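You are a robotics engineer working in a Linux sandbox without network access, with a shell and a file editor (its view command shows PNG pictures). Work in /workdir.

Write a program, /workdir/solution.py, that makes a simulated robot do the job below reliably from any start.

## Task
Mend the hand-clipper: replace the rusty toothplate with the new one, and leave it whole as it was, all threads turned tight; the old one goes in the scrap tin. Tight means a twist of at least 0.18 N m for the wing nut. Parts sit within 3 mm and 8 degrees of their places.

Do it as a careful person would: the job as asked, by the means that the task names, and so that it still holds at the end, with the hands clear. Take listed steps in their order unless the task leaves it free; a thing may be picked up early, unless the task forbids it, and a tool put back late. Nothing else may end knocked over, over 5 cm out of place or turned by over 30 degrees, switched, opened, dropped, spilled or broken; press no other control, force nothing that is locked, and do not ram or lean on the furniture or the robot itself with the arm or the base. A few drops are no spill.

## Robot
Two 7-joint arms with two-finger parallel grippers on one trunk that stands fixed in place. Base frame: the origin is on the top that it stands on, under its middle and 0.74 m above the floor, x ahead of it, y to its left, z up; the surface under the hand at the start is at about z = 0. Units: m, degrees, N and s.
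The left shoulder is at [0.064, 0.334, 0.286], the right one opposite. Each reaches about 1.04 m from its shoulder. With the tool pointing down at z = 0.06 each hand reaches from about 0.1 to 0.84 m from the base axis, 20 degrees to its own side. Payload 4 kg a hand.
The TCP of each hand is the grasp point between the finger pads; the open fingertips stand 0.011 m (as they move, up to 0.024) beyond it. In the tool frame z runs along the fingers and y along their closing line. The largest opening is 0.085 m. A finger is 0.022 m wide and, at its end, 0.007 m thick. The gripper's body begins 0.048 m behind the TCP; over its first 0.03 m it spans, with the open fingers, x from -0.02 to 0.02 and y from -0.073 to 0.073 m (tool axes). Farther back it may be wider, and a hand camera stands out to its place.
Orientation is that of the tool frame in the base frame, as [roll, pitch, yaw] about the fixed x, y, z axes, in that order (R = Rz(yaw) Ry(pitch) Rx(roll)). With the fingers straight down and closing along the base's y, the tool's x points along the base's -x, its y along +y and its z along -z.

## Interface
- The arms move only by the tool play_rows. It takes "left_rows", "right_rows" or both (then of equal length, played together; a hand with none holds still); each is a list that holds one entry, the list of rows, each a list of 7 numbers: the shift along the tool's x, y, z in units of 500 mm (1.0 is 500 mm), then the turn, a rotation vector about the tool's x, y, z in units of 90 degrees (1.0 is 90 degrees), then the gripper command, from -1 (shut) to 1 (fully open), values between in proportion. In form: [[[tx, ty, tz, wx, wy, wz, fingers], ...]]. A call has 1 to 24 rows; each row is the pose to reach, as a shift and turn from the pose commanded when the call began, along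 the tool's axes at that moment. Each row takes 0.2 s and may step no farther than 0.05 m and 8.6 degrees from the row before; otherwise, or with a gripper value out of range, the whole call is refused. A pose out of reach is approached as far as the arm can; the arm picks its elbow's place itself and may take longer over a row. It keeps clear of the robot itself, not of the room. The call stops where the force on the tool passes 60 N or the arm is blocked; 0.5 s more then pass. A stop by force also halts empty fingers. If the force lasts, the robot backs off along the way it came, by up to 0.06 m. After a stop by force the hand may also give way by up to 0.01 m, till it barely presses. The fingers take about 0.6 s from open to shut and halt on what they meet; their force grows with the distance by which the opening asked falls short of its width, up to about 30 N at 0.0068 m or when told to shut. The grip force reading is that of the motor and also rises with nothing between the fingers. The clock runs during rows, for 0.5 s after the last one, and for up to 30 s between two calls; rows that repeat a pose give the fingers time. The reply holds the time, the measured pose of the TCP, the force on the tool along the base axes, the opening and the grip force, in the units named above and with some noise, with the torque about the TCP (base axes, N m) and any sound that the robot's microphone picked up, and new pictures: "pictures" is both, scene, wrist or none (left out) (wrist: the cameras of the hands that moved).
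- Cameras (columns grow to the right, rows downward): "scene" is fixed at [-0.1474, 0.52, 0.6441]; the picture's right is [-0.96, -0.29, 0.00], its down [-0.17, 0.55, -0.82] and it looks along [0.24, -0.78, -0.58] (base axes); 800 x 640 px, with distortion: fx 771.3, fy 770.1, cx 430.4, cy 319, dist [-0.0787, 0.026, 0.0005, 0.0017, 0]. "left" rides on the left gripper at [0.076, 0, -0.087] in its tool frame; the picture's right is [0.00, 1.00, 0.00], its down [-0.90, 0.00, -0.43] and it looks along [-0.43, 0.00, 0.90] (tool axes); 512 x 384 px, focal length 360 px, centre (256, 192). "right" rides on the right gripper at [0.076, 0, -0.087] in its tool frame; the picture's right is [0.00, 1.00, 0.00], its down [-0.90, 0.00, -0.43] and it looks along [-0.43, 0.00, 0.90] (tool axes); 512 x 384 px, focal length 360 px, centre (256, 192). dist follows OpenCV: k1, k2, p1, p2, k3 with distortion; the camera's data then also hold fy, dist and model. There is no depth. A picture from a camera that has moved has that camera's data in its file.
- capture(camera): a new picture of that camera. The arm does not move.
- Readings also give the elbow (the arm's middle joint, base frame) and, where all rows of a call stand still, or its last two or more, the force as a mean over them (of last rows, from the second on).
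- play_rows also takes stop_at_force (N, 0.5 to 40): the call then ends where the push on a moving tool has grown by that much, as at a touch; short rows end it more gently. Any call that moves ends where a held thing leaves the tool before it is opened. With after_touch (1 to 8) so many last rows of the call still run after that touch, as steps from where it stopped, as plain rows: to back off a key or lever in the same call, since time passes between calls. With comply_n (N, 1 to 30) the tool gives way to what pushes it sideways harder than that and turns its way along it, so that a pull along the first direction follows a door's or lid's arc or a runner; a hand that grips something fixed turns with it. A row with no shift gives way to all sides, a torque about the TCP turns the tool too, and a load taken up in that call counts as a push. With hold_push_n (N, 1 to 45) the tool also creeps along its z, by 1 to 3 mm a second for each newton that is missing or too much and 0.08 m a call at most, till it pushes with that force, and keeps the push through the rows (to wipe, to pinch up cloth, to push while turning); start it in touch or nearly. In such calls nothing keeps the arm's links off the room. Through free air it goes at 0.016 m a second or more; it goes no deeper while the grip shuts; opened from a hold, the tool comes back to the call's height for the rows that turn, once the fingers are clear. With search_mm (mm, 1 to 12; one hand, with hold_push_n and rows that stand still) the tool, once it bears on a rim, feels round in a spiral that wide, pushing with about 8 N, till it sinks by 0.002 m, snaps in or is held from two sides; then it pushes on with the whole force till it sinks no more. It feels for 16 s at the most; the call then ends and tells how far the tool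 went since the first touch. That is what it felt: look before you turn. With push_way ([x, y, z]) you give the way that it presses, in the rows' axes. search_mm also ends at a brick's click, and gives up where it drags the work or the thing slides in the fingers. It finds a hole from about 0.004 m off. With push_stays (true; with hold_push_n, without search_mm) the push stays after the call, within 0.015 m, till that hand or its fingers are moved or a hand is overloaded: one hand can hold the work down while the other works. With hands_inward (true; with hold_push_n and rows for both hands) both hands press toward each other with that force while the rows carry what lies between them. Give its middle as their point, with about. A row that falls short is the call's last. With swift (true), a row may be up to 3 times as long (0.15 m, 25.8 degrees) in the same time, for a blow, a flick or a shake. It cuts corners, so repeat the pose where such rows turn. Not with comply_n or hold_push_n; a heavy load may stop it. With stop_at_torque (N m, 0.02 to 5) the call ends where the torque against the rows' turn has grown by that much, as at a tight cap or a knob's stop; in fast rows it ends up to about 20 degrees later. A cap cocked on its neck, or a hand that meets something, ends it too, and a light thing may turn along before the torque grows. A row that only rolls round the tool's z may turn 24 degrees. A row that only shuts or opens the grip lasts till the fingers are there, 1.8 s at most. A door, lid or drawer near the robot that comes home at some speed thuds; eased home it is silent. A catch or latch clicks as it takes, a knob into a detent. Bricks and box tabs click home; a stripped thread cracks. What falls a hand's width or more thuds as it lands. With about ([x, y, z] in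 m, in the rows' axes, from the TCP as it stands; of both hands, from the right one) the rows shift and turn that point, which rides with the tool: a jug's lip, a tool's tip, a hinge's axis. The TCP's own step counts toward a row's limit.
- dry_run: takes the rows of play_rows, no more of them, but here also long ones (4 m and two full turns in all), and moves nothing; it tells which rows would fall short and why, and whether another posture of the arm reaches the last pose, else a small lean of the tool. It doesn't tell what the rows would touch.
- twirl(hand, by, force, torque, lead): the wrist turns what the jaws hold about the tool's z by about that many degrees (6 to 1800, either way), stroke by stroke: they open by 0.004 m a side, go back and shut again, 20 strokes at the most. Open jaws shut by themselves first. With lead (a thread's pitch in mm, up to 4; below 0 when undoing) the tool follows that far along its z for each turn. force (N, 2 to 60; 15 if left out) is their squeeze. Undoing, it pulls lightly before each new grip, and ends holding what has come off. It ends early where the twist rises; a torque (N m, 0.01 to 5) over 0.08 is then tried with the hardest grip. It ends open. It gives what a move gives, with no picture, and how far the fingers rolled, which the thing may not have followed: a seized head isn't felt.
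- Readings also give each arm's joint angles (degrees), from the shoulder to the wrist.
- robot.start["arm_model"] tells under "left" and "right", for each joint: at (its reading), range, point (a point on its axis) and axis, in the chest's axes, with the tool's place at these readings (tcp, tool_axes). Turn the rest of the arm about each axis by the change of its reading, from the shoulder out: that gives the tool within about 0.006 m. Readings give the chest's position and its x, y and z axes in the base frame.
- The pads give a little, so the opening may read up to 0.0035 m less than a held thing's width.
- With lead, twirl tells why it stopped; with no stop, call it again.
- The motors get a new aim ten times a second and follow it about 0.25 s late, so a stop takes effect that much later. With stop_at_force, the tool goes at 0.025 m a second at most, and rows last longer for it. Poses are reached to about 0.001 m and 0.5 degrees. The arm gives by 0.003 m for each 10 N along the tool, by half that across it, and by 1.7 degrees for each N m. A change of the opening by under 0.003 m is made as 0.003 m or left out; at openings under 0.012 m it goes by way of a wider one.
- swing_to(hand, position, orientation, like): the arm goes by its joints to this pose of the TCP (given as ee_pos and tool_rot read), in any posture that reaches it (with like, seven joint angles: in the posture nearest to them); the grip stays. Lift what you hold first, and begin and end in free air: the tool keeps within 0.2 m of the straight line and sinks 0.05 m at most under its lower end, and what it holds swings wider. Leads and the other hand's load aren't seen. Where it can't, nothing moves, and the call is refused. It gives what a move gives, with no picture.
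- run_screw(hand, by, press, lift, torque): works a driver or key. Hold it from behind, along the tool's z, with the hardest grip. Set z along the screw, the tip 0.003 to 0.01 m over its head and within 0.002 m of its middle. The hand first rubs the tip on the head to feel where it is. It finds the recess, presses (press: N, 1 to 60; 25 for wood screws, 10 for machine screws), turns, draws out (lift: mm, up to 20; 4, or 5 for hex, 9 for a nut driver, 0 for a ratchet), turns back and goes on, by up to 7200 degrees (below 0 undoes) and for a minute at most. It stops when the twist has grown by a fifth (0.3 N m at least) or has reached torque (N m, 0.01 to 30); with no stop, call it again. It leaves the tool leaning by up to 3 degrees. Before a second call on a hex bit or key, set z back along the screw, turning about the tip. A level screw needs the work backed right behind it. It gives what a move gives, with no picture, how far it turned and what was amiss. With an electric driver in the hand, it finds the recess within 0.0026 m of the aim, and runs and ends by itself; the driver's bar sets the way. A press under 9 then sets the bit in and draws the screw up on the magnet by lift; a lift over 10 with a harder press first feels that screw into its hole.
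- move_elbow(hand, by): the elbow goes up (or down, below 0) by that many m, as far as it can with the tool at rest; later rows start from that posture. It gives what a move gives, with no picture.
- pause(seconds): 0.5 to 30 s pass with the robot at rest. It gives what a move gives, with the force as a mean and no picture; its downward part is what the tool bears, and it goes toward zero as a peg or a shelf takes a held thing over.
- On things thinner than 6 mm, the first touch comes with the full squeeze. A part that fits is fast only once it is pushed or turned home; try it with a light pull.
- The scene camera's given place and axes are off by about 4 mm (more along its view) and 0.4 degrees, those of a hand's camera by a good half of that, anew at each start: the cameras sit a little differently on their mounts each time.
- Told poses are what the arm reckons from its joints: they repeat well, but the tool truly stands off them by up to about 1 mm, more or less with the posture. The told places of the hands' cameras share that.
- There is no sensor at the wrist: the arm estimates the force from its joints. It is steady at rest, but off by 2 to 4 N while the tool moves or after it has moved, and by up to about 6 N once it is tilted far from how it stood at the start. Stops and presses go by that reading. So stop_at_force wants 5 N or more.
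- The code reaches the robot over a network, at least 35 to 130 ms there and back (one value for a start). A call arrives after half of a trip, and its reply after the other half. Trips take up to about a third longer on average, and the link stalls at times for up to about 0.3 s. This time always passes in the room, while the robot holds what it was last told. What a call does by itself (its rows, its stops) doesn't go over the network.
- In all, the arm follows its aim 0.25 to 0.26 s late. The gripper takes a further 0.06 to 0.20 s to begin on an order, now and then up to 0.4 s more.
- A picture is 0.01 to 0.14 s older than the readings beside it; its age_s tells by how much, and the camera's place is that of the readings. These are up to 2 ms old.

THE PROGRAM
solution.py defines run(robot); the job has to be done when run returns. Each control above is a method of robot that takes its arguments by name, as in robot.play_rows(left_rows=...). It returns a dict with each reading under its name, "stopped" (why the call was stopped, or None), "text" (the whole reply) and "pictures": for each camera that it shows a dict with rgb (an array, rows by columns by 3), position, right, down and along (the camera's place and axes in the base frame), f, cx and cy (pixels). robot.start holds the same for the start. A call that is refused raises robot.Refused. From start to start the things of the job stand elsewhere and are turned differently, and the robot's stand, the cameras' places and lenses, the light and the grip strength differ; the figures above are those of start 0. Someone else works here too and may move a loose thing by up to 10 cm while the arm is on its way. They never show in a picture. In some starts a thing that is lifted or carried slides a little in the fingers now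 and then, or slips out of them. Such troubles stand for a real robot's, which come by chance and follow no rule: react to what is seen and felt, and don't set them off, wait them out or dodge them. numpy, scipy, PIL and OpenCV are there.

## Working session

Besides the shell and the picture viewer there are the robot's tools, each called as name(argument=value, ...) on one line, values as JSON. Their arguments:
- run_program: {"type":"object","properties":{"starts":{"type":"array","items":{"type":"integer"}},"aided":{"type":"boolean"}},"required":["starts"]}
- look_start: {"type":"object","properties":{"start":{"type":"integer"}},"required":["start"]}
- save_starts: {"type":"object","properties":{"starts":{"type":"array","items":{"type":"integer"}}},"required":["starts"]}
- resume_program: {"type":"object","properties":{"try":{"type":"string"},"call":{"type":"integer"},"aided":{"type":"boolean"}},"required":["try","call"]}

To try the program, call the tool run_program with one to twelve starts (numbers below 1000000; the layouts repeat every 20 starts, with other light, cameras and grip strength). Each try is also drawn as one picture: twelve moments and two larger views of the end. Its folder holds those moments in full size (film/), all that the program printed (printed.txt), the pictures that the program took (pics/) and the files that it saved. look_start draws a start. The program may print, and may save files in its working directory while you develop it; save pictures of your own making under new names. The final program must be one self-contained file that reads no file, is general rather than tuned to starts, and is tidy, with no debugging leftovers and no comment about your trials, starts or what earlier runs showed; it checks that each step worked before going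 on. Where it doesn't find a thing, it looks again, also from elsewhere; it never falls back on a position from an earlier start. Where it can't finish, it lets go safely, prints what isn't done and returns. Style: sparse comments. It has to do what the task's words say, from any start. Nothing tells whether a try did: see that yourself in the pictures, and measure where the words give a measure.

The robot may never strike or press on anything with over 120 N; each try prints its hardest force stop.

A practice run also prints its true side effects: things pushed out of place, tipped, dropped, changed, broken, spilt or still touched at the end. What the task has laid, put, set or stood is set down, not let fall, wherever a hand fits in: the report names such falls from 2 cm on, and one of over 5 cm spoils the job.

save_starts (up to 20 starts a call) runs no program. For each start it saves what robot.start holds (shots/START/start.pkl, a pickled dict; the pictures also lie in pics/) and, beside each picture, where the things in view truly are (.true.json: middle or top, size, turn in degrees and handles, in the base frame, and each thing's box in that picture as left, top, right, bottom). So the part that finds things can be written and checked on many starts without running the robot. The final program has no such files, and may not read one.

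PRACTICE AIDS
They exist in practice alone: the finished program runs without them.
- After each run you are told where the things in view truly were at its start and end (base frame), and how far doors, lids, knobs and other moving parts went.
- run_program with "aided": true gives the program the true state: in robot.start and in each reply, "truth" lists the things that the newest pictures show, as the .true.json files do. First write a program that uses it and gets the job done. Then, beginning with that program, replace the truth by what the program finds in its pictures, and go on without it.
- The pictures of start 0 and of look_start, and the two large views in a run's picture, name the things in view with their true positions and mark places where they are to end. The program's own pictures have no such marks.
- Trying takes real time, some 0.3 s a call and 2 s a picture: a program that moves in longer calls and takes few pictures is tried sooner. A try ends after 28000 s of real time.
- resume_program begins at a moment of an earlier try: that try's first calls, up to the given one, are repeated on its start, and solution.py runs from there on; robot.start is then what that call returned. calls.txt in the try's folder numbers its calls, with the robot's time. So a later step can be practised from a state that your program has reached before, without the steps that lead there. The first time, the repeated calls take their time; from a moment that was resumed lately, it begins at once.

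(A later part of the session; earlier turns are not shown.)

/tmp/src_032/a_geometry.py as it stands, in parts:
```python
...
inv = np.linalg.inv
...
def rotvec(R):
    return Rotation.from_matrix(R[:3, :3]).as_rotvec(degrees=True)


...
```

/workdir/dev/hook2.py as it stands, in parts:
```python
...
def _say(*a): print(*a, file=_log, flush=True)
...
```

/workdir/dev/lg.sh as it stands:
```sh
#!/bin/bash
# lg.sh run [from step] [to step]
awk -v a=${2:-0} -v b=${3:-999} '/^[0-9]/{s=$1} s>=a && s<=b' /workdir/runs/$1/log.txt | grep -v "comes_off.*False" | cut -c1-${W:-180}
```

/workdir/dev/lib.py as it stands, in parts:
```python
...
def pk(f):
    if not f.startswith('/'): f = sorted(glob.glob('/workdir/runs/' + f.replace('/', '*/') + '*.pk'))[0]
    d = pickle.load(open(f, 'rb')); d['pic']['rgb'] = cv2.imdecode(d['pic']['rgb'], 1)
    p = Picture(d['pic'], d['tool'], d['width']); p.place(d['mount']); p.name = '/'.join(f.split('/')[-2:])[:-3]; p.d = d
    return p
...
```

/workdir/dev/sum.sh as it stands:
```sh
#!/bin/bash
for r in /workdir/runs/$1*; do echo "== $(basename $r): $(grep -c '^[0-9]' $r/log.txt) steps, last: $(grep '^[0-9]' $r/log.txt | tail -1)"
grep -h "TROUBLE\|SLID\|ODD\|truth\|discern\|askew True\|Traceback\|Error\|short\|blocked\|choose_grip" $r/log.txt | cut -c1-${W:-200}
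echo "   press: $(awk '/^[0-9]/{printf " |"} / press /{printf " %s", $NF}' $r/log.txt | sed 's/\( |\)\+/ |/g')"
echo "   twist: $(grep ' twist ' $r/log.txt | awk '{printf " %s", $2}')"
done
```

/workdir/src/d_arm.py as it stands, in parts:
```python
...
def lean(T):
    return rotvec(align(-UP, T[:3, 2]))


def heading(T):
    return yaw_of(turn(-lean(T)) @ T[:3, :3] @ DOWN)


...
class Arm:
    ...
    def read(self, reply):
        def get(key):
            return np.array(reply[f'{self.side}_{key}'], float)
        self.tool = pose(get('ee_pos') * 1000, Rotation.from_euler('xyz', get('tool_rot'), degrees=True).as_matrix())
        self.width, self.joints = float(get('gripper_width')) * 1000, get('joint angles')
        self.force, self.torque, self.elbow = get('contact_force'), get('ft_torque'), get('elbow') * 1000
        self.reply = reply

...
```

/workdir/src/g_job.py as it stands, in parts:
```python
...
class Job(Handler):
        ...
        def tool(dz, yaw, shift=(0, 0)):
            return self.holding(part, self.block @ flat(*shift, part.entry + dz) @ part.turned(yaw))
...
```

run_program(starts=[60,62,64,66,67,68,69,71,72,73,74,78], aided=true)

```text
start 60: the program ran to its end; ended at 770 s after 491 calls; force stops 0; side effects: none; picture: runs/035_start60/film.png
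truly, at the start (base frame, m): new toothplate middle [0.013, -0.177, 0.007], turned 26.0 degrees; thumb handle middle [0.172, -0.229, 0.044], turned 0.0 degrees; finger lever middle [0.203, -0.224, 0.047], turned 0.0 degrees; head cover middle [0.19, -0.166, 0.051], turned 0.0 degrees; brass washer middle [0.19, -0.165, 0.066], turned 0.0 degrees; wing nut middle [0.19, -0.165, 0.079], turned 0.0 degrees; rusty toothplate middle [0.19, -0.143, 0.042], turned 0.0 degrees; scrap tin top [0.165, 0.03, 0.004], turned 38.0 degrees; clipper leaflet middle [0.451, -0.205, 0.133], turned -101.0 degrees
truly, at the end (base frame, m): new toothplate middle [0.19, -0.143, 0.042], turned 1.0 degrees; thumb handle middle [0.172, -0.23, 0.044], turned 1.0 degrees; finger lever middle [0.203, -0.224, 0.047], turned -1.0 degrees; head cover middle [0.19, -0.166, 0.051], turned 0.0 degrees; brass washer middle [0.19, -0.166, 0.065], turned -9.0 degrees; wing nut middle [0.19, -0.165, 0.079], turned -94.0 degrees; rusty toothplate middle [0.165, 0.029, 0.011], turned 0.0 degrees; scrap tin top [0.165, 0.03, 0.004], turned 38.0 degrees; clipper leaflet middle [0.451, -0.205, 0.133], turned -101.0 degrees; scrap tin middle [0.165, 0.03, 0.012], turned 38.0 degrees; brass thumb nut middle [0.01, -0.465, 0.007], turned -89.0 degrees
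pick up the washer: the washer is not where it was
The clipper is mended.
steps 30

start 62: the program ran to its end; ended at 853 s after 541 calls; force stops 0; side effects: none; picture: runs/035_start62/film.png
truly, at the start (base frame, m): new toothplate middle [0.06, 0.218, 0.007], turned 164.0 degrees; thumb handle middle [0.122, -0.129, 0.044], turned 0.0 degrees; finger lever middle [0.153, -0.124, 0.047], turned 0.0 degrees; coil spring middle [0.14, -0.085, 0.05], turned 0.0 degrees; head cover middle [0.14, -0.066, 0.051], turned 0.0 degrees; brass washer middle [0.14, -0.065, 0.066], turned 0.0 degrees; wing nut middle [0.14, -0.065, 0.079], turned 0.0 degrees; rusty toothplate middle [0.14, -0.043, 0.042], turned 0.0 degrees; scrap tin top [0.189, 0.138, 0.004], turned -82.0 degrees; clipper leaflet middle [0.308, -0.239, 0.133], turned -91.0 degrees; scrap tin middle [0.189, 0.138, 0.012], turned -82.0 degrees
truly, at the end (base frame, m): new toothplate middle [0.14, -0.043, 0.042], turned 0.0 degrees; thumb handle middle [0.122, -0.13, 0.044], turned 0.0 degrees; finger lever middle [0.152, -0.124, 0.047], turned 0.0 degrees; coil spring middle [0.139, -0.085, 0.05], turned 0.0 degrees; head cover middle [0.14, -0.066, 0.051], turned 0.0 degrees; brass washer middle [0.14, -0.064, 0.065], turned -18.0 degrees; wing nut middle [0.14, -0.065, 0.079], turned 79.0 degrees; rusty toothplate middle [0.188, 0.139, 0.011], turned -1.0 degrees; scrap tin top [0.189, 0.138, 0.004], turned -82.0 degrees; clipper leaflet middle [0.308, -0.239, 0.133], turned -91.0 degrees; scrap tin middle [0.189, 0.138, 0.012], turned -82.0 degrees; brass thumb nut middle [-0.04, -0.365, 0.007], turned -89.0 degrees
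    short [137.4 -92.7 104.8] t 324.8 ["left hand out of reach, approached as far as the arm can: row 10 (row 10: the arm would meet the robot's body; short by 0.023 m and 0.0 degrees)"]
take off the thumb handle: the arm did not get where it was sent
    short [137.3 -92.7 109.2] t 326.6 ["left hand out of reach, approached as far as the arm can: row 2 (row 2: the arm would meet the robot's body; short by 0.004 m and 0.0 degrees)"]
    short [137.6 -92.3 110.3] t 328.2 ["left hand out of reach, approached as far as the arm can: row 1 (row 1: the arm would meet the robot's body; short by 0.029 m and 0.0 degrees)"]
   SLIP at [ 124.2 -111.4  108.3] t 351.0
take off the thumb handle: it slipped out of the fingers
The clipper is mended.
steps 35

start 64: the program ran to its end; ended at 711 s after 472 calls; force stops 0; side effects: none; picture: runs/035_start64/film.png
truly, at the start (base frame, m): new toothplate middle [0.148, -0.025, 0.007], turned -39.0 degrees; thumb handle middle [0.222, -0.179, 0.044], turned 0.0 degrees; finger lever middle [0.253, -0.174, 0.047], turned 0.0 degrees; head cover middle [0.24, -0.116, 0.051], turned 0.0 degrees; brass washer middle [0.24, -0.115, 0.066], turned 0.0 degrees; wing nut middle [0.24, -0.115, 0.079], turned 0.0 degrees; rusty toothplate middle [0.24, -0.093, 0.042], turned 0.0 degrees; scrap tin top [0.27, 0.155, 0.004], turned -90.0 degrees; clipper leaflet middle [0.425, -0.278, 0.133], turned -93.0 degrees; scrap tin middle [0.27, 0.155, 0.012], turned -90.0 degrees
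truly, at the end (base frame, m): new toothplate middle [0.24, -0.093, 0.042], turned 0.0 degrees; thumb handle middle [0.222, -0.18, 0.044], turned 0.0 degrees; finger lever middle [0.252, -0.175, 0.047], turned -1.0 degrees; head cover middle [0.24, -0.117, 0.051], turned 0.0 degrees; brass washer middle [0.24, -0.115, 0.065], turned -6.0 degrees; wing nut middle [0.24, -0.115, 0.079], turned 72.0 degrees; rusty toothplate middle [0.27, 0.154, 0.011], turned 0.0 degrees; scrap tin top [0.27, 0.155, 0.004], turned -90.0 degrees; clipper leaflet middle [0.425, -0.278, 0.133], turned -93.0 degrees; scrap tin middle [0.27, 0.155, 0.012], turned -90.0 degrees
   SLIP at [396.2  71.6  38.2] t 397.8
pick up the thumb handle: it slipped out of the fingers
The clipper is mended.
steps 30

start 66: the program ran to its end; ended at 807 s after 474 calls; force stops 0; side effects: none; picture: runs/035_start66/film.png
truly, at the start (base frame, m): new toothplate middle [0.185, -0.056, 0.007], turned -154.0 degrees; thumb handle middle [0.272, -0.179, 0.044], turned 0.0 degrees; finger lever middle [0.303, -0.174, 0.047], turned 0.0 degrees; head cover middle [0.29, -0.116, 0.051], turned 0.0 degrees; brass washer middle [0.29, -0.115, 0.066], turned 0.0 degrees; wing nut middle [0.29, -0.115, 0.079], turned 0.0 degrees; rusty toothplate middle [0.29, -0.093, 0.042], turned 0.0 degrees; scrap tin top [0.338, 0.079, 0.004], turned 38.0 degrees; clipper leaflet middle [0.499, -0.223, 0.133], turned -91.0 degrees; scrap tin middle [0.338, 0.079, 0.012], turned 38.0 degrees
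truly, at the end (base frame, m): new toothplate middle [0.29, -0.092, 0.042], turned 0.0 degrees; thumb handle middle [0.273, -0.179, 0.044], turned 0.0 degrees; finger lever middle [0.303, -0.173, 0.047], turned -1.0 degrees; head cover middle [0.291, -0.116, 0.051], turned 0.0 degrees; brass washer middle [0.29, -0.114, 0.065], turned 1.0 degrees; wing nut middle [0.29, -0.115, 0.079], turned 170.0 degrees; rusty toothplate middle [0.339, 0.079, 0.011], turned 0.0 degrees; scrap tin top [0.338, 0.079, 0.004], turned 38.0 degrees; clipper leaflet middle [0.499, -0.223, 0.133], turned -91.0 degrees; scrap tin middle [0.338, 0.079, 0.012], turned 38.0 degrees
The clipper is mended.
steps 28

start 67: the program ran to its end; ended at 713 s after 456 calls; force stops 0; side effects: none; picture: runs/035_start67/film.png
truly, at the start (base frame, m): new toothplate middle [0.246, 0.014, 0.007], turned 151.0 degrees; thumb handle middle [0.272, -0.179, 0.044], turned 0.0 degrees; finger lever middle [0.303, -0.174, 0.047], turned 0.0 degrees; head cover middle [0.29, -0.116, 0.051], turned 0.0 degrees; brass washer middle [0.29, -0.115, 0.066], turned 0.0 degrees; wing nut middle [0.29, -0.115, 0.079], turned 0.0 degrees; rusty toothplate middle [0.29, -0.093, 0.042], turned 0.0 degrees; scrap tin top [0.22, 0.144, 0.004], turned -9.0 degrees; clipper leaflet middle [0.516, -0.17, 0.133], turned -86.0 degrees; scrap tin middle [0.22, 0.144, 0.012], turned -9.0 degrees
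truly, at the end (base frame, m): new toothplate middle [0.29, -0.093, 0.042], turned 0.0 degrees; thumb handle middle [0.272, -0.179, 0.044], turned 0.0 degrees; finger lever middle [0.303, -0.174, 0.047], turned -1.0 degrees; head cover middle [0.29, -0.116, 0.051], turned 0.0 degrees; brass washer middle [0.291, -0.115, 0.065], turned -1.0 degrees; wing nut middle [0.29, -0.115, 0.079], turned 85.0 degrees; rusty toothplate middle [0.219, 0.146, 0.011], turned -1.0 degrees; scrap tin top [0.22, 0.144, 0.004], turned -9.0 degrees; clipper leaflet middle [0.516, -0.17, 0.133], turned -86.0 degrees; scrap tin middle [0.22, 0.144, 0.012], turned -9.0 degrees
The clipper is mended.
steps 28

start 68: the program ran to its end; ended at 812 s after 695 calls; force stops 0; side effects: hc cover is still touched; picture: runs/035_start68/film.png
truly, at the start (base frame, m): new toothplate middle [0.094, 0.042, 0.007], turned 97.0 degrees; thumb handle middle [0.222, -0.179, 0.044], turned 0.0 degrees; finger lever middle [0.253, -0.174, 0.047], turned 0.0 degrees; head cover middle [0.24, -0.116, 0.051], turned 0.0 degrees; brass washer middle [0.24, -0.115, 0.066], turned 0.0 degrees; wing nut middle [0.24, -0.115, 0.079], turned 0.0 degrees; rusty toothplate middle [0.24, -0.093, 0.042], turned 0.0 degrees; scrap tin top [0.252, 0.082, 0.004], turned -92.0 degrees; clipper leaflet middle [0.445, -0.246, 0.133], turned -96.0 degrees; scrap tin middle [0.252, 0.082, 0.012], turned -92.0 degrees
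truly, at the end (base frame, m): new toothplate middle [0.24, -0.094, 0.042], turned 0.0 degrees; thumb handle middle [0.223, -0.18, 0.043], turned 0.0 degrees; finger lever middle [0.253, -0.174, 0.047], turned -1.0 degrees; coil spring middle [0.24, -0.136, 0.05], turned -1.0 degrees; head cover middle [0.245, -0.113, 0.112], turned 0.0 degrees; brass washer middle [0.14, -0.057, 0.004], turned 0.0 degrees; wing nut middle [0.129, -0.117, 0.01], turned 160.0 degrees; rusty toothplate middle [0.252, 0.081, 0.011], turned 0.0 degrees; scrap tin top [0.252, 0.082, 0.004], turned -92.0 degrees; scrap tin middle [0.252, 0.082, 0.012], turned -92.0 degrees; clipper leaflet middle [0.445, -0.246, 0.133], turned -96.0 degrees
put on the head cover: the head cover does not go on
put on the head cover: the head cover does not go on
put on the head cover: the head cover does not go on
put on the head cover: the head cover does not go on
put on the head cover: the head cover does not go on
put on the head cover: the head cover does not go on
stopped at 40

start 69: the program ran to its end; ended at 739 s after 488 calls; force stops 0; side effects: none; picture: runs/035_start69/film.png
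truly, at the start (base frame, m): new toothplate middle [0.072, -0.059, 0.007], turned 75.0 degrees; thumb handle middle [0.284, -0.111, 0.044], turned 45.0 degrees; finger lever middle [0.302, -0.085, 0.047], turned 45.0 degrees; head cover middle [0.252, -0.054, 0.051], turned 45.0 degrees; brass washer middle [0.251, -0.053, 0.066], turned 45.0 degrees; wing nut middle [0.251, -0.053, 0.079], turned 45.0 degrees; rusty toothplate middle [0.236, -0.038, 0.042], turned 45.0 degrees; scrap tin top [0.221, 0.072, 0.004], turned -10.0 degrees; clipper leaflet middle [0.462, 0.129, 0.133], turned -42.0 degrees; brass thumb nut middle [0.336, -0.392, 0.007], turned -44.0 degrees; scrap tin middle [0.221, 0.072, 0.012], turned -10.0 degrees
truly, at the end (base frame, m): new toothplate middle [0.236, -0.037, 0.042], turned 45.0 degrees; thumb handle middle [0.284, -0.111, 0.044], turned 45.0 degrees; finger lever middle [0.302, -0.085, 0.047], turned 45.0 degrees; head cover middle [0.252, -0.054, 0.051], turned 45.0 degrees; brass washer middle [0.252, -0.053, 0.065], turned 52.0 degrees; wing nut middle [0.251, -0.053, 0.079], turned 130.0 degrees; rusty toothplate middle [0.222, 0.071, 0.011], turned 45.0 degrees; scrap tin top [0.221, 0.072, 0.004], turned -10.0 degrees; scrap tin middle [0.221, 0.072, 0.012], turned -10.0 degrees; clipper leaflet middle [0.462, 0.129, 0.133], turned -42.0 degrees; brass thumb nut middle [0.336, -0.392, 0.007], turned -44.0 degrees
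   SLIP at [ 141.1 -195.7   36.6] t 319.6
lay the thumb handle aside: it slipped out of the fingers
The clipper is mended.
steps 31

start 71: the program ran to its end; ended at 393 s after 228 calls; force stops 0; side effects: hc spring on the floor; picture: runs/035_start71/film.png
truly, at the start (base frame, m): new toothplate middle [0.168, -0.099, 0.007], turned 103.0 degrees; thumb handle middle [0.222, -0.279, 0.044], turned 0.0 degrees; finger lever middle [0.253, -0.274, 0.047], turned 0.0 degrees; head cover middle [0.24, -0.216, 0.051], turned 0.0 degrees; brass washer middle [0.24, -0.215, 0.066], turned 0.0 degrees; wing nut middle [0.24, -0.215, 0.079], turned 0.0 degrees; rusty toothplate middle [0.24, -0.193, 0.042], turned 0.0 degrees; scrap tin top [0.248, 0.017, 0.004], turned 151.0 degrees; clipper leaflet middle [0.536, -0.256, 0.133], turned -86.0 degrees; scrap tin middle [0.248, 0.017, 0.012], turned 151.0 degrees
truly, at the end (base frame, m): new toothplate middle [0.168, -0.099, 0.007], turned 103.0 degrees; thumb handle middle [0.222, -0.279, 0.043], turned 0.0 degrees; finger lever middle [0.28, -0.076, 0.005], turned -41.0 degrees; head cover middle [0.357, -0.212, 0.011], turned 0.0 degrees; brass washer middle [0.143, -0.213, 0.004], turned 36.0 degrees; wing nut middle [0.236, -0.105, 0.01], turned 159.0 degrees; rusty toothplate middle [0.24, -0.193, 0.042], turned 0.0 degrees; scrap tin top [0.247, 0.018, 0.004], turned 151.0 degrees; scrap tin middle [0.247, 0.018, 0.012], turned 151.0 degrees; clamp disc middle [0.29, 0.33, 0.008], turned -90.0 degrees; clipper leaflet middle [0.536, -0.256, 0.133], turned -86.0 degrees
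   SLIP at [ 139.  -212.8  122.2] t 237.5
lay the washer aside: it slipped out of the fingers
   SLIP at [350.7 -57.4 121.5] t 309.8
lay the finger lever aside: it slipped out of the fingers
find the spring: the spring is not to be seen
stopped at 12

start 72: the program ran to its end; ended at 699 s after 459 calls; force stops 0; side effects: none; picture: runs/035_start72/film.png
truly, at the start (base frame, m): new toothplate middle [0.294, -0.042, 0.007], turned 70.0 degrees; thumb handle middle [0.272, -0.279, 0.044], turned 0.0 degrees; finger lever middle [0.303, -0.274, 0.047], turned 0.0 degrees; head cover middle [0.29, -0.216, 0.051], turned 0.0 degrees; brass washer middle [0.29, -0.215, 0.066], turned 0.0 degrees; wing nut middle [0.29, -0.215, 0.079], turned 0.0 degrees; rusty toothplate middle [0.29, -0.193, 0.042], turned 0.0 degrees; scrap tin top [0.32, 0.055, 0.004], turned -90.0 degrees; clipper leaflet middle [0.516, -0.324, 0.133], turned -82.0 degrees; scrap tin middle [0.32, 0.055, 0.012], turned -90.0 degrees
truly, at the end (base frame, m): new toothplate middle [0.289, -0.193, 0.042], turned 0.0 degrees; thumb handle middle [0.272, -0.28, 0.044], turned 0.0 degrees; finger lever middle [0.303, -0.275, 0.047], turned 0.0 degrees; head cover middle [0.29, -0.217, 0.051], turned 0.0 degrees; brass washer middle [0.289, -0.215, 0.065], turned 3.0 degrees; wing nut middle [0.29, -0.215, 0.079], turned 80.0 degrees; rusty toothplate middle [0.32, 0.054, 0.011], turned 0.0 degrees; scrap tin top [0.32, 0.055, 0.004], turned -90.0 degrees; clipper leaflet middle [0.516, -0.324, 0.133], turned -82.0 degrees; scrap tin middle [0.32, 0.055, 0.012], turned -90.0 degrees; brass thumb nut middle [0.11, -0.515, 0.007], turned -89.0 degrees
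The clipper is mended.
steps 28

start 73: the program ran to its end; ended at 873 s after 538 calls; force stops 0; side effects: none; picture: runs/035_start73/film.png
truly, at the start (base frame, m): new toothplate middle [0.148, -0.063, 0.007], turned -156.0 degrees; thumb handle middle [0.272, -0.229, 0.044], turned 0.0 degrees; finger lever middle [0.303, -0.224, 0.047], turned 0.0 degrees; head cover middle [0.29, -0.166, 0.051], turned 0.0 degrees; brass washer middle [0.29, -0.165, 0.066], turned 0.0 degrees; wing nut middle [0.29, -0.165, 0.079], turned 0.0 degrees; rusty toothplate middle [0.29, -0.143, 0.042], turned 0.0 degrees; scrap tin top [0.258, 0.106, 0.004], turned 92.0 degrees; clipper leaflet middle [0.51, -0.105, 0.133], turned -94.0 degrees; scrap tin middle [0.258, 0.106, 0.012], turned 92.0 degrees
truly, at the end (base frame, m): new toothplate middle [0.29, -0.143, 0.042], turned 0.0 degrees; thumb handle middle [0.273, -0.23, 0.044], turned 1.0 degrees; finger lever middle [0.302, -0.223, 0.047], turned 0.0 degrees; head cover middle [0.29, -0.166, 0.051], turned 0.0 degrees; brass washer middle [0.29, -0.165, 0.065], turned 16.0 degrees; wing nut middle [0.29, -0.165, 0.079], turned 87.0 degrees; rusty toothplate middle [0.258, 0.105, 0.011], turned 0.0 degrees; scrap tin top [0.258, 0.106, 0.004], turned 92.0 degrees; clipper leaflet middle [0.51, -0.105, 0.133], turned -94.0 degrees; scrap tin middle [0.258, 0.106, 0.012], turned 92.0 degrees
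put on the finger lever: the finger lever does not go home
   SLIP at [ 116.6 -149.7  122.4] t 594.4
put on the head cover: it slipped out of the fingers
The clipper is mended.
steps 34

start 74: the program ran to its end; ended at 754 s after 504 calls; force stops 0; side effects: none; picture: runs/035_start74/film.png
truly, at the start (base frame, m): new toothplate middle [0.175, -0.148, 0.007], turned 138.0 degrees; thumb handle middle [0.272, -0.229, 0.044], turned 0.0 degrees; finger lever middle [0.303, -0.224, 0.047], turned 0.0 degrees; head cover middle [0.29, -0.166, 0.051], turned 0.0 degrees; brass washer middle [0.29, -0.165, 0.066], turned 0.0 degrees; wing nut middle [0.29, -0.165, 0.079], turned 0.0 degrees; rusty toothplate middle [0.29, -0.143, 0.042], turned 0.0 degrees; scrap tin top [0.296, -0.04, 0.004], turned -89.0 degrees; clipper leaflet middle [0.512, -0.259, 0.133], turned -75.0 degrees; scrap tin middle [0.296, -0.04, 0.012], turned -89.0 degrees
truly, at the end (base frame, m): new toothplate middle [0.29, -0.143, 0.042], turned 1.0 degrees; thumb handle middle [0.272, -0.23, 0.044], turned 1.0 degrees; finger lever middle [0.302, -0.224, 0.047], turned -1.0 degrees; head cover middle [0.289, -0.167, 0.051], turned 0.0 degrees; brass washer middle [0.29, -0.165, 0.065], turned 0.0 degrees; wing nut middle [0.29, -0.165, 0.079], turned 66.0 degrees; rusty toothplate middle [0.295, -0.04, 0.011], turned 0.0 degrees; scrap tin top [0.296, -0.04, 0.004], turned -89.0 degrees; scrap tin middle [0.296, -0.04, 0.012], turned -89.0 degrees; clipper leaflet middle [0.512, -0.259, 0.133], turned -75.0 degrees
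put on the finger lever: the finger lever does not go home
The clipper is mended.
steps 31

start 78: the program ran to its end; ended at 766 s after 493 calls; force stops 0; side effects: none; picture: runs/035_start78/film.png
truly, at the start (base frame, m): new toothplate middle [0.122, 0.06, 0.007], turned -51.0 degrees; thumb handle middle [0.222, -0.179, 0.044], turned 0.0 degrees; finger lever middle [0.253, -0.174, 0.047], turned 0.0 degrees; head cover middle [0.24, -0.116, 0.051], turned 0.0 degrees; brass washer middle [0.24, -0.115, 0.066], turned 0.0 degrees; wing nut middle [0.24, -0.115, 0.079], turned 0.0 degrees; rusty toothplate middle [0.24, -0.093, 0.042], turned 0.0 degrees; scrap tin top [0.312, 0.003, 0.004], turned -83.0 degrees; clipper leaflet middle [0.529, -0.204, 0.133], turned -96.0 degrees; scrap tin middle [0.312, 0.003, 0.012], turned -83.0 degrees
truly, at the end (base frame, m): new toothplate middle [0.239, -0.093, 0.042], turned -1.0 degrees; thumb handle middle [0.222, -0.18, 0.044], turned 1.0 degrees; finger lever middle [0.252, -0.174, 0.047], turned 0.0 degrees; head cover middle [0.239, -0.116, 0.051], turned 0.0 degrees; brass washer middle [0.24, -0.115, 0.065], turned -9.0 degrees; wing nut middle [0.24, -0.115, 0.079], turned 88.0 degrees; rusty toothplate middle [0.311, 0.002, 0.011], turned 0.0 degrees; scrap tin top [0.312, 0.003, 0.004], turned -83.0 degrees; scrap tin middle [0.312, 0.003, 0.012], turned -83.0 degrees; clipper leaflet middle [0.529, -0.204, 0.133], turned -96.0 degrees
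The clipper is mended.
steps 32
```

```bash
cd /workdir; W=210 dev/sum.sh 035; W=200 dev/lg.sh 035_start68 22 25 | grep -v "block 0"
```

```text
== 035_start60: 30 steps, last: 29 None | call 490 t 768 cpu 64
   TROUBLE Trouble('the washer is not where it was') call 364 at (270.2 -78.5 71.3 y-1.3 t179.8) olution.py", line 955, in miss
      discern #64 washer [ 309.26 -132.19    8.  ] 25.92016483392078 score 0.83 cpu 1 [ 309.84 -133.47    5.14] yaw -170 tilt 178 ([0.31, -0.134, 0.004], 1.0, 0, [0.0, 0.008])
   press:  | -0.27 -0.27 | 0.01 0.01 | 3.55 3.45 2.75 1.85 1.35 0.85 | -0.57 -0.17 | -0.27 |
   twist:  0.01 0.32 0.34 0.38 0.68
== 035_start62: 35 steps, last: 34 None | call 540 t 852 cpu 357
      regard #23 head cover still 0.18 slid 0.57 d [-0.26 -0.01  3.25] [-0.24  0.07  0.04] SLID true-est [ 0.8 -0.5  0.3] tilt 1
      play {} short at [137.4 -92.7 104.8] goal [ 124.78 -111.15  106.14] F [-0.7  0.3  0.6] tq [-0.06 -0.27 -0.1 ] q7 -175.2 []
   TROUBLE Trouble('the arm did not get where it was sent') call 175 at (137.4 -92.7 104.8 y-132.6 t179.6) "solution.py", line 861, in go
      play {'stop_at_force': 20} short at [137.3 -92.7 109.2] goal [137.4 -92.7 135. ] F [-0.5  0.1  1. ] tq [-0.02 -0.16 -0.05] q7 -175.5 []
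      askew True elbow off 179 roll off 41 [ 117.3   42.4   59.8  107.2  -43.7   57.5 -175.5] (137.5 -92.4 109.0 y-70.7 t179.6)
      play {} short at [137.6 -92.3 110.3] goal [137.3 -92.7 200. ] F [-0.8  0.   0.6] tq [-0.05 -0.15 -0.04] q7 -175.6 []
   TROUBLE Slipped('it slipped out of the fingers') call 196 at (124.2 -111.4 108.3 y162.4 t179.9) olution.py", line 556, in play
   truth [('thumb handle', [0.119, -0.127, 0.06], -6.0, 24, [0.027, 0.094])]
      discern #35 thumb handle [ 120.82 -129.92   20.  ] 130 score 0.49 cpu 286 [ 118.74 -127.11   59.83] yaw -4 tilt 24 ([0.119, -0.127, 0.06], -6.0, 24, [0.027, 0.094])
   t394 choose_grip #35 thumb handle (152.2 -56.4 41.9 y-4.2 t24.5) w85.1 (115.5 -113.4 81.5 y172.9 t155.5)   pinch 9.3 lean [ 12.5  -21.04   0.  ]
   t399 choose_grip #36 thumb handle (151.9 -56.7 41.9 y-3.9 t24.5) w85.1 (115.5 -113.9 81.5 y173.2 t155.5)   pinch 9.3 lean [ 12.6  -20.98   0.  ]
   t458 choose_grip #44 new toothplate (64.5 239.6 -35.0 y163.6 t0.0) w85.1 (56.7 213.1 32.1 y73.6 t158.0)   pinch 11.6 lean [21.11 -6.21  0.  ]
   t461 choose_grip #45 new toothplate (66.1 239.3 -35.0 y164.2 t0.0) w85.1 (58.6 212.8 32.1 y74.2 t158.0)   pinch 11.6 lean [21.17 -5.98  0.  ]
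      askew True elbow off 217 roll off -61 [ 58.9  48.3 -57.4 144.8  53.7  46.5 -59.7] (57.9 212.9 43.9 y74.3 t157.7)
   t663 choose_grip #73 wing nut (187.2 40.7 -70.0 y-20.4 t0.0) w85.1 (182.4 42.5 28.7 y159.6 t168.0)   pinch 14 lean [ -4.18 -11.25   0.  ]
   t666 choose_grip #74 wing nut (187.2 40.8 -70.0 y158.9 t0.0) w85.1 (182.4 42.7 28.7 y158.9 t168.0)   pinch 14 lean [ -4.32 -11.19   0.  ]
   press:  | -0.23 -0.23 | 0.07 -0.03 | -0.11 | -0.43 -0.43 | -0.56 |
   twist:  -0.03 0.28 0.46 0.69
== 035_start64: 30 steps, last: 29 None | call 471 t 710 cpu 62
   TROUBLE Slipped('it slipped out of the fingers') call 253 at (396.2 71.6 38.2 y0.0 t180.0) olution.py", line 556, in play
   truth [('thumb handle', [0.392, 0.054, 0.008], -1.0, 0, [0.0, 0.017])]
      discern #50 thumb handle [398.06  78.1    8.  ] 96.88785457030218 score 0.59 cpu 3 [393.04  53.7    9.71] yaw -1 tilt 0 ([0.392, 0.054, 0.008], -1.0, 0, [0.0, 0.017])
   press:  | 0.10 0.20 | -0.03 0.07 | 0.01 | -0.25 -0.15 | -0.24 |
   twist:  -0.02 0.11 0.30 0.36 0.44 0.76
== 035_start66: 28 steps, last: 27 None | call 473 t 806 cpu 57
   press:  | -0.10 0.00 | 0.26 -0.04 | -0.06 | -0.44 -0.44 | -0.38 |
   twist:  -0.05 0.45 0.63
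== 035_start67: 28 steps, last: 27 None | call 455 t 712 cpu 54
      regard #27 finger lever still 0.48 slid 0.64 d [-0.14 -0.15 -0.47] [-0.17 -1.    0.69] SLID true-est [-1.1 -0.2 -0.2] tilt 0
   press:  | 0.11 0.21 | 0.16 0.16 | -0.02 | -0.70 -0.70 | -0.11 |
   twist:  0.08 0.30 0.48 0.46 0.65
== 035_start68: 40 steps, last: 39 put on the head cover | call 653 t 781 cpu 76
   t357 choose_grip #38 new toothplate (115.7 43.7 -35.0 y96.2 t0.0) w85.3 (106.6 42.8 32.1 y-173.8 t158.0)   pinch 11.6 lean [-2.36 21.87  0.  ]
   t360 choose_grip #39 new toothplate (114.9 43.8 -35.0 y96.4 t0.0) w85.3 (105.8 42.8 32.1 y-173.6 t158.0)   pinch 11.6 lean [-2.46 21.86  0.  ]
   t384 choose_grip #43 new toothplate (149.2 53.4 -35.0 y95.9 t0.0) w84.8 (136.0 52.1 31.7 y-174.1 t168.0)   pinch 11.6 lean [-1.24 11.94  0.  ]
   TROUBLE Trouble('the head cover does not go on') call 399 at (240.6 -114.4 89.8 y133.6 t179.5) tion.py", line 1462, in put_on
   TROUBLE Trouble('the head cover does not go on') call 458 at (244.6 -112.1 101.9 y-179.8 t179.6) tion.py", line 1462, in put_on
   TROUBLE Trouble('the head cover does not go on') call 517 at (244.2 -110.7 102.3 y126.8 t179.4) tion.py", line 1462, in put_on
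   TROUBLE Trouble('the head cover does not go on') call 576 at (244.4 -113.1 102.4 y167.2 t179.4) tion.py", line 1462, in put_on
   TROUBLE Trouble('the head cover does not go on') call 635 at (244.4 -112.1 102.1 y113.0 t179.5) tion.py", line 1462, in put_on
   TROUBLE Trouble('the head cover does not go on') call 694 at (244.3 -112.1 102.4 y133.3 t179.5) tion.py", line 1462, in put_on
   press:  | 0.40 0.40 | 1.93 1.33 0.43 0.33 | 0.58 |
   twist: 
== 035_start69: 31 steps, last: 30 None | call 487 t 737 cpu 59
      regard #31 thumb handle still 0.45 slid 0.65 d [-0.35  0.18  2.6 ] [-0.31  2.36 -0.79] SLID true-est [-0.9  1.5 -0.1] tilt 4
   TROUBLE Slipped('it slipped out of the fingers') call 177 at (141.1 -195.7 36.6 y-90.2 t178.3) olution.py", line 556, in play
   truth [('thumb handle', [0.152, -0.208, 0.008], 38.0, 0, [0.0, 0.017])]
      discern #36 thumb handle [ 140.31 -182.93    8.  ] 96.88785457030218 score 0.67 cpu 4 [ 152.9  -208.17    9.19] yaw 38 tilt 1 ([0.152, -0.208, 0.008], 38.0, 0, [0.0, 0.017])
   t372 choose_grip #41 new toothplate (93.2 -63.9 -35.0 y75.3 t0.0) w85.3 (73.0 -68.1 32.1 y75.3 t158.0)   pinch 10.1 lean [21.28 -5.59  0.  ]
   t375 choose_grip #42 new toothplate (92.9 -64.1 -35.0 y75.0 t0.0) w85.3 (72.7 -68.2 32.1 y75.0 t158.0)   pinch 10.1 lean [21.25 -5.68  0.  ]
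      regard #44 new toothplate still 0.32 slid 0.72 d [0.82 0.02 3.01] [-0.37  2.6   0.11] SLID true-est [-0.1 -0.8  0.4] tilt 4
   press:  | 0.44 0.44 | -0.12 -0.12 | 0.20 | -0.29 -0.29 | -0.31 |
   twist:  0.01 0.09 0.30 0.29 0.38 0.60
== 035_start71: 12 steps, last: 11 find the spring | call 179 t 323 cpu 48
   TROUBLE Slipped('it slipped out of the fingers') call 110 at (139.0 -212.8 122.2 y88.8 t179.9) olution.py", line 556, in play
   truth [('brass washer', [0.143, -0.213, 0.004], 36.0, 0, [0.0, 0.008])]
      discern #23 washer [ 142.6  -212.62    8.  ] 25.92016483392078 score 0.74 cpu 1 [ 141.67 -212.56    5.66] yaw 29 tilt 2 ([0.143, -0.213, 0.004], 36.0, 0, [0.0, 0.008])
   TROUBLE Slipped('it slipped out of the fingers') call 165 at (350.7 -57.4 121.5 y-163.0 t179.4) olution.py", line 556, in play
   truth [('finger lever', [0.28, -0.076, 0.005], -41.0, 0, [0.0, 0.01])]
      discern #34 finger lever [293.35 -54.48   8.  ] 100.16195977802212 score 0.63 cpu 6 [278.47 -75.65   5.99] yaw -41 tilt 1 ([0.28, -0.076, 0.005], -41.0, 0, [0.0, 0.01])
      discern #38 spring [294.35 -37.91   9.  ] 130 score 0.00 cpu 0
      discern #49 spring [ 239.33 -259.59   30.  ] 130 score 0.00 cpu 0
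      discern #52 spring [246.04  15.92   0.  ] 80 score 0.00 cpu 0
   TROUBLE Trouble('the spring is not to be seen') call 226 at (245.7 -4.2 116.7 y-11.1 t179.8) ion.py", line 1123, in recover
   press:  |
   twist: 
== 035_start72: 28 steps, last: 27 None | call 458 t 697 cpu 58
      regard #15 wing nut still 0.37 slid 0.53 d [-0.13  0.22  0.58] [ 0.52  1.19 -0.23] SLID true-est [ 0.5  0.4 -0.1] tilt 0
   press:  | 0.69 0.69 | 0.02 0.02 | 0.47 | 0.22 0.12 | -0.12 |
   twist:  0.08 0.35 0.45 0.63 0.78
== 035_start73: 34 steps, last: 33 None | call 537 t 871 cpu 65
      regard #40 new toothplate still 0.29 slid 0.48 d [-0.26 -0.    1.31] [ 0.04 -1.45 -0.1 ] SLID true-est [0.6 1.8 0.2] tilt 3
      regard #50 finger lever still 0.23 slid 0.59 d [-0.17  0.05  5.16] [-0.1   1.   -0.13] SLID true-est [-0.   1.2 -0.1] tilt 2
   TROUBLE Trouble('the finger lever does not go home') call 310 at (307.8 -212.4 78.0 y-97.7 t179.1) tion.py", line 1476, in put_on
      regard #52 finger lever still 0.30 slid 0.51 d [-0.26 -0.21 -0.29] [ 1.12  3.03 -0.09] SLID true-est [-1.1  0.5  0.2] tilt 7
      regard #56 finger lever still 0.38 slid 0.59 d [-0.13  0.1   2.7 ] [-0.43  0.55 -0.14] SLID true-est [-0.1  1.8 -0.1] tilt 1
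   TROUBLE Slipped('it slipped out of the fingers') call 364 at (116.6 -149.7 122.4 y-90.7 t179.8) olution.py", line 556, in play
   truth [('head cover', [0.1, -0.15, 0.011], 22.0, 0, [0.0, 0.022])]
      discern #65 head cover [  96.77 -146.8     8.  ] 52.31825960572117 score 0.61 cpu 1 [  99.83 -150.49   11.68] yaw 22 tilt 0 ([0.1, -0.15, 0.011], 22.0, 0, [0.0, 0.022])
   press:  | 0.14 0.34 | -0.34 -0.24 | 4.88 4.98 5.28 5.18 4.98 4.98 | -0.23 | -0.77 -0.67 | -0.76 |
   twist:  0.03 0.30 0.52 0.56 0.74
== 035_start74: 31 steps, last: 30 None | call 503 t 753 cpu 58
   TROUBLE Trouble('the finger lever does not go home') call 309 at (307.6 -214.4 69.7 y-47.4 t179.1) tion.py", line 1476, in put_on
      regard #52 finger lever still 0.43 slid 0.71 d [-0.12 -0.   -0.34] [-0.28  2.44  0.12] SLID true-est [ 0.8 -1.8 -0.5] tilt 3
   press:  | -0.18 -0.18 | 0.91 0.31 0.41 | 3.34 3.24 3.24 3.24 2.14 1.34 | -0.27 | -0.18 -0.18 | -0.26 |
   twist:  0.07 0.28 0.32 0.46 0.57 0.59 0.92
== 035_start78: 32 steps, last: 31 None | call 492 t 764 cpu 56
   t366 choose_grip #37 new toothplate (104.9 46.1 -35.0 y-50.7 t0.0) w84.8 (125.0 50.6 32.1 y129.3 t158.0)   pinch 10.1 lean [17.03 13.93  0.  ]
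   t372 choose_grip #38 new toothplate (104.6 46.7 -35.0 y-50.8 t0.0) w22.1 (124.6 51.1 32.1 y129.2 t158.0)   pinch 10.1 lean [17.06 13.89  0.  ]
   t400 choose_grip #42 new toothplate (111.6 49.0 -35.0 y-50.2 t0.0) w85.1 (129.0 56.8 31.7 y129.8 t168.0)   pinch 10.1 lean [9.22 7.68 0.  ]
   press:  | 0.15 0.15 | -0.03 -0.03 | 0.20 | -0.20 -0.20 | -0.78 |
   twist:  0.08 0.56 0.79
22 put on the finger lever | call 325 t 492 cpu 57
      regard #59 finger lever still 0.69 slid 0.69 d [-0.02 -0.04 -0.04] [-0.22 -0.07 -0.01]  true-est [-0.6  0.4 -0.6] tilt 0
      regard #60 finger lever still 0.68 slid 0.68 d [-0.02 -0.03  0.02] [-0.19 -0.04 -0.02]  true-est [-0.4  0.9 -0.2] tilt 0
      play {'stop_at_force': 5} None at [ 257.5 -163.4   96.3] goal [ 257.89 -163.31   96.62] F [-0.5 -1.2  1.7] tq [ 0.15 -0.09 -0.14] q7 -158.6 []
      play {'stop_at_force': 8} None at [ 257.7 -163.3   69.5] goal [ 257.89 -163.31   70.12] F [-1.8 -0.1  1.7] tq [-0.12 -0.16  0.01] q7 -157.7 []
      play {'stop_at_force': 5} touch at [ 257.6 -163.3   67.7] goal [ 257.89 -163.31   65.12] F [-1.   0.   3.2] tq [-0.01 -0.02 -0.15] q7 -157.5 []
   t508 press #60  w9.6 0.58  
   t511 spot #61 finger lever (241.1 -115.1 0.0 y-0.4 t0.0) w85.3 True  score 0.58
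   t511 spot #61 spring (240.4 -115.4 0.0 y-1.3 t0.0) w85.3 True  score 0.52
23 pick up the head cover | call 343 t 511 cpu 57
   t514 spot #62 head cover (235.0 -331.5 -40.0 y-0.3 t0.0) w85.3 True  score 0.77
   t523 pick #63 head cover (234.8 -331.3 -27.1 y-0.3 t0.1) w42.9 None  score 0.65
24 put on the head cover | call 353 t 523 cpu 58
      regard #64 head cover still 0.71 slid 0.71 d [-0.01  0.03 -0.02] [-0.05 -0.06 -0.04]  true-est [0.5 0.3 0.2] tilt 0
      regard #65 head cover still 0.70 slid 0.71 d [-0.05  0.02 -0.15] [-0.   -0.08 -0.01]  true-est [0.2 0.1 0.1] tilt 0
      regard #66 head cover still 0.71 slid 0.72 d [-0.05  0.02 -0.15] [ 0.03 -0.07 -0.03]  true-est [0.  0.7 0.3] tilt 0
      regard #67 head cover still 0.71 slid 0.71 d [-0.01  0.03 -0.21] [ 0.01 -0.03 -0.05]  true-est [-0.  -0.   0.1] tilt 0
      regard #68 head cover still 0.70 slid 0.71 d [-0.04  0.03 -0.2 ] [ 0.02 -0.02 -0.06]  true-est [ 0.1 -0.   0.1] tilt 0
      regard #69 head cover still 0.70 slid 0.70 d [-0.02  0.01 -0.23] [ 0.04 -0.03 -0.05]  true-est [-0.1  0.3  0.3] tilt 0
      regard #70 head cover still 0.71 slid 0.71 d [-0.04  0.01 -0.17] [-0.01 -0.05 -0.02]  true-est [-0.2  0.3 -0.1] tilt 0
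      regard #71 head cover still 0.70 slid 0.71 d [ 0.02  0.03 -0.25] [-0.01 -0.03 -0.03]  true-est [-0.2  0.5  0.1] tilt 0
      regard #72 head cover still 0.71 slid 0.72 d [ 0.02  0.04 -0.23] [-0.    0.02 -0.02]  true-est [0.1 0.6 0.2] tilt 1
      regard #73 head cover still 0.70 slid 0.71 d [ 0.01  0.03 -0.23] [-0.03  0.01 -0.03]  true-est [ 0.3 -0.   0.7] tilt 0
      play {'stop_at_force': 11} None at [ 240.6 -114.4   89.7] goal [ 241.96 -113.75   84.9 ] F [-7.2 -2.2  9.5] tq [-0.13 -0.02 -0.02] q7 -149.1 []
   TROUBLE Trouble('the head cover does not go on') call 399 at (240.6 -114.4 89.8 y133.6 t179.5) tion.py", line 1462, in put_on
      play {'stop_at_force': 20} None at [ 244.9 -112.1  137. ] goal [ 241.96 -113.75  135.  ] F [-0.5 -0.6  0.1] tq [ 0.22 -0.12 -0.27] q7 -150.2 []
25 lay the head cover aside | call 400 t 561 cpu 60
   t562 parking #73 head cover (244.9 -111.8 64.6 y0.3 t0.7) w42.9 (356.0 41.5 -40.0 y-0.0 t0.0)  
      regard #74 head cover still 0.73 slid 0.74 d [ 0.1   0.05 -0.25] [ 0.05  0.28 -0.05]  true-est [0.5 0.7 0.4] tilt 1
      play {'stop_at_force': 5} touch at [359.9  43.7  32. ] goal [356.43  41.55  24.6 ] F [-2.6 -0.3  2.3] tq [-0.09 -0.31 -0.12] q7 -122.4 []
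   t570 set_down #74 head cover (356.0 41.5 -40.0 y-0.0 t0.0) w57.2 None  
   t571 spot #75 head cover (360.5 43.6 -40.0 y0.1 t0.0) w57.2 True  score 0.74
```

```bash
cd /workdir && cat > /tmp/x.py <<'E'

_pl2 = Arm.play
def _pl3(self, poses, openings=None, **o):
    r = _pl2(self, poses, openings, **o)
    _say('        *', _sys._getframe(2).f_code.co_name, r, 'at', self.tool[:3, 3], 'goal', poses[-1][:3, 3], 'rot', rotvec(inv(poses[-1]) @ self.tool), 'F', self.force, 'w %.1f' % self.width, self.joints, len(poses), self.reply['text'][-150:].replace('\n', ' ') if r else '')
    return r
Arm.play = _pl3
MAXT = 1
E
STOP=25 dev/build.sh runs/035_start68/state23.sv /tmp/x.py; python - <<'E'
exec(open('/workdir/dev/lib.py').read())
for k in range(61,75):
    p=pk(f'035_start68/{k:03d}'); print(p.name, p.tool[:3,3], heading(p.tool), lean(p.tool), p.d['t'])
E
```

```text
035_start68/061_put_on-attempt [ 258.22 -163.04  117.52] -72.591619502289 [0.45 0.05 0.  ] 511.4
035_start68/062_reach_for-pick [ 235.19 -331.1    75.62] -90.39149152694277 [ 0.59 -0.07  0.  ] 514.4
035_start68/063_pick-f [ 235.82 -331.51   31.6 ] -90.3666376273588 [-0.07 -0.33  0.  ] 521.7
035_start68/064_sight-entries [ 241.87 -114.76  104.44] -89.90562901966604 [-0.1 -0.5  0. ] 527.7
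035_start68/065_sight-entries [ 242.12 -115.43  101.47] -89.96257822663108 [-0.35 -0.51  0.  ] 529.1
035_start68/066_sight-entries [ 242.36 -116.11  101.29] -89.90973129625735 [-0.14 -0.49  0.  ] 531.8
035_start68/067_sight-entries [ 242.31 -116.32  101.47] -89.8721144772556 [-0.35 -0.69  0.  ] 534.5
035_start68/068_sight-entries [ 242.28 -116.27  101.49] -89.97772495182032 [-0.52 -0.56  0.  ] 537.3
035_start68/069_sight-entries [ 242.5  -116.6   101.33] -90.00273651926362 [-0.4  -0.47  0.  ] 540.0
035_start68/070_sight-entries [ 242.62 -116.7   101.65] -90.03292434354444 [-0.26 -0.38  0.  ] 542.6
035_start68/071_sight-entries [ 242.48 -116.86  101.51] -89.89226868161548 [-0.37 -0.69  0.  ] 545.4
035_start68/072_sight-entries [ 242.19 -116.8   101.4 ] -89.91480673230771 [-0.67 -0.79  0.  ] 548.1
035_start68/073_sight-entries [ 241.16 -114.38   93.84] -90.03328135768709 [-0.18 -0.27  0.  ] 550.9
035_start68/074_set_down-f [359.66  43.77  64.2 ] -89.84776188583932 [ 0.25 -0.96  0.  ] 564.8resume at call 343
```

resume_program(try="035_start68", call=343, aided=true)

```text
start 68: the program ran to its end; ended at 545 s after 32 calls; force stops 0; side effects: none; picture: runs/036_start68/film.png
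truly, at the start (base frame, m): new toothplate middle [0.094, 0.042, 0.007], turned 97.0 degrees; thumb handle middle [0.222, -0.179, 0.044], turned 0.0 degrees; finger lever middle [0.253, -0.174, 0.047], turned 0.0 degrees; head cover middle [0.24, -0.116, 0.051], turned 0.0 degrees; brass washer middle [0.24, -0.115, 0.066], turned 0.0 degrees; wing nut middle [0.24, -0.115, 0.079], turned 0.0 degrees; rusty toothplate middle [0.24, -0.093, 0.042], turned 0.0 degrees; scrap tin top [0.252, 0.082, 0.004], turned -92.0 degrees; clipper leaflet middle [0.445, -0.246, 0.133], turned -96.0 degrees; scrap tin middle [0.252, 0.082, 0.012], turned -92.0 degrees
truly, at the end (base frame, m): new toothplate middle [0.24, -0.094, 0.042], turned 0.0 degrees; thumb handle middle [0.223, -0.18, 0.043], turned 0.0 degrees; finger lever middle [0.253, -0.174, 0.047], turned -1.0 degrees; head cover middle [0.241, -0.116, 0.051], turned 0.0 degrees; brass washer middle [0.14, -0.057, 0.004], turned 0.0 degrees; wing nut middle [0.129, -0.117, 0.01], turned 160.0 degrees; rusty toothplate middle [0.252, 0.081, 0.011], turned 0.0 degrees; scrap tin top [0.252, 0.082, 0.004], turned -92.0 degrees; scrap tin middle [0.252, 0.082, 0.012], turned -92.0 degrees; clipper leaflet middle [0.445, -0.246, 0.133], turned -96.0 degrees
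stopped at 25
```

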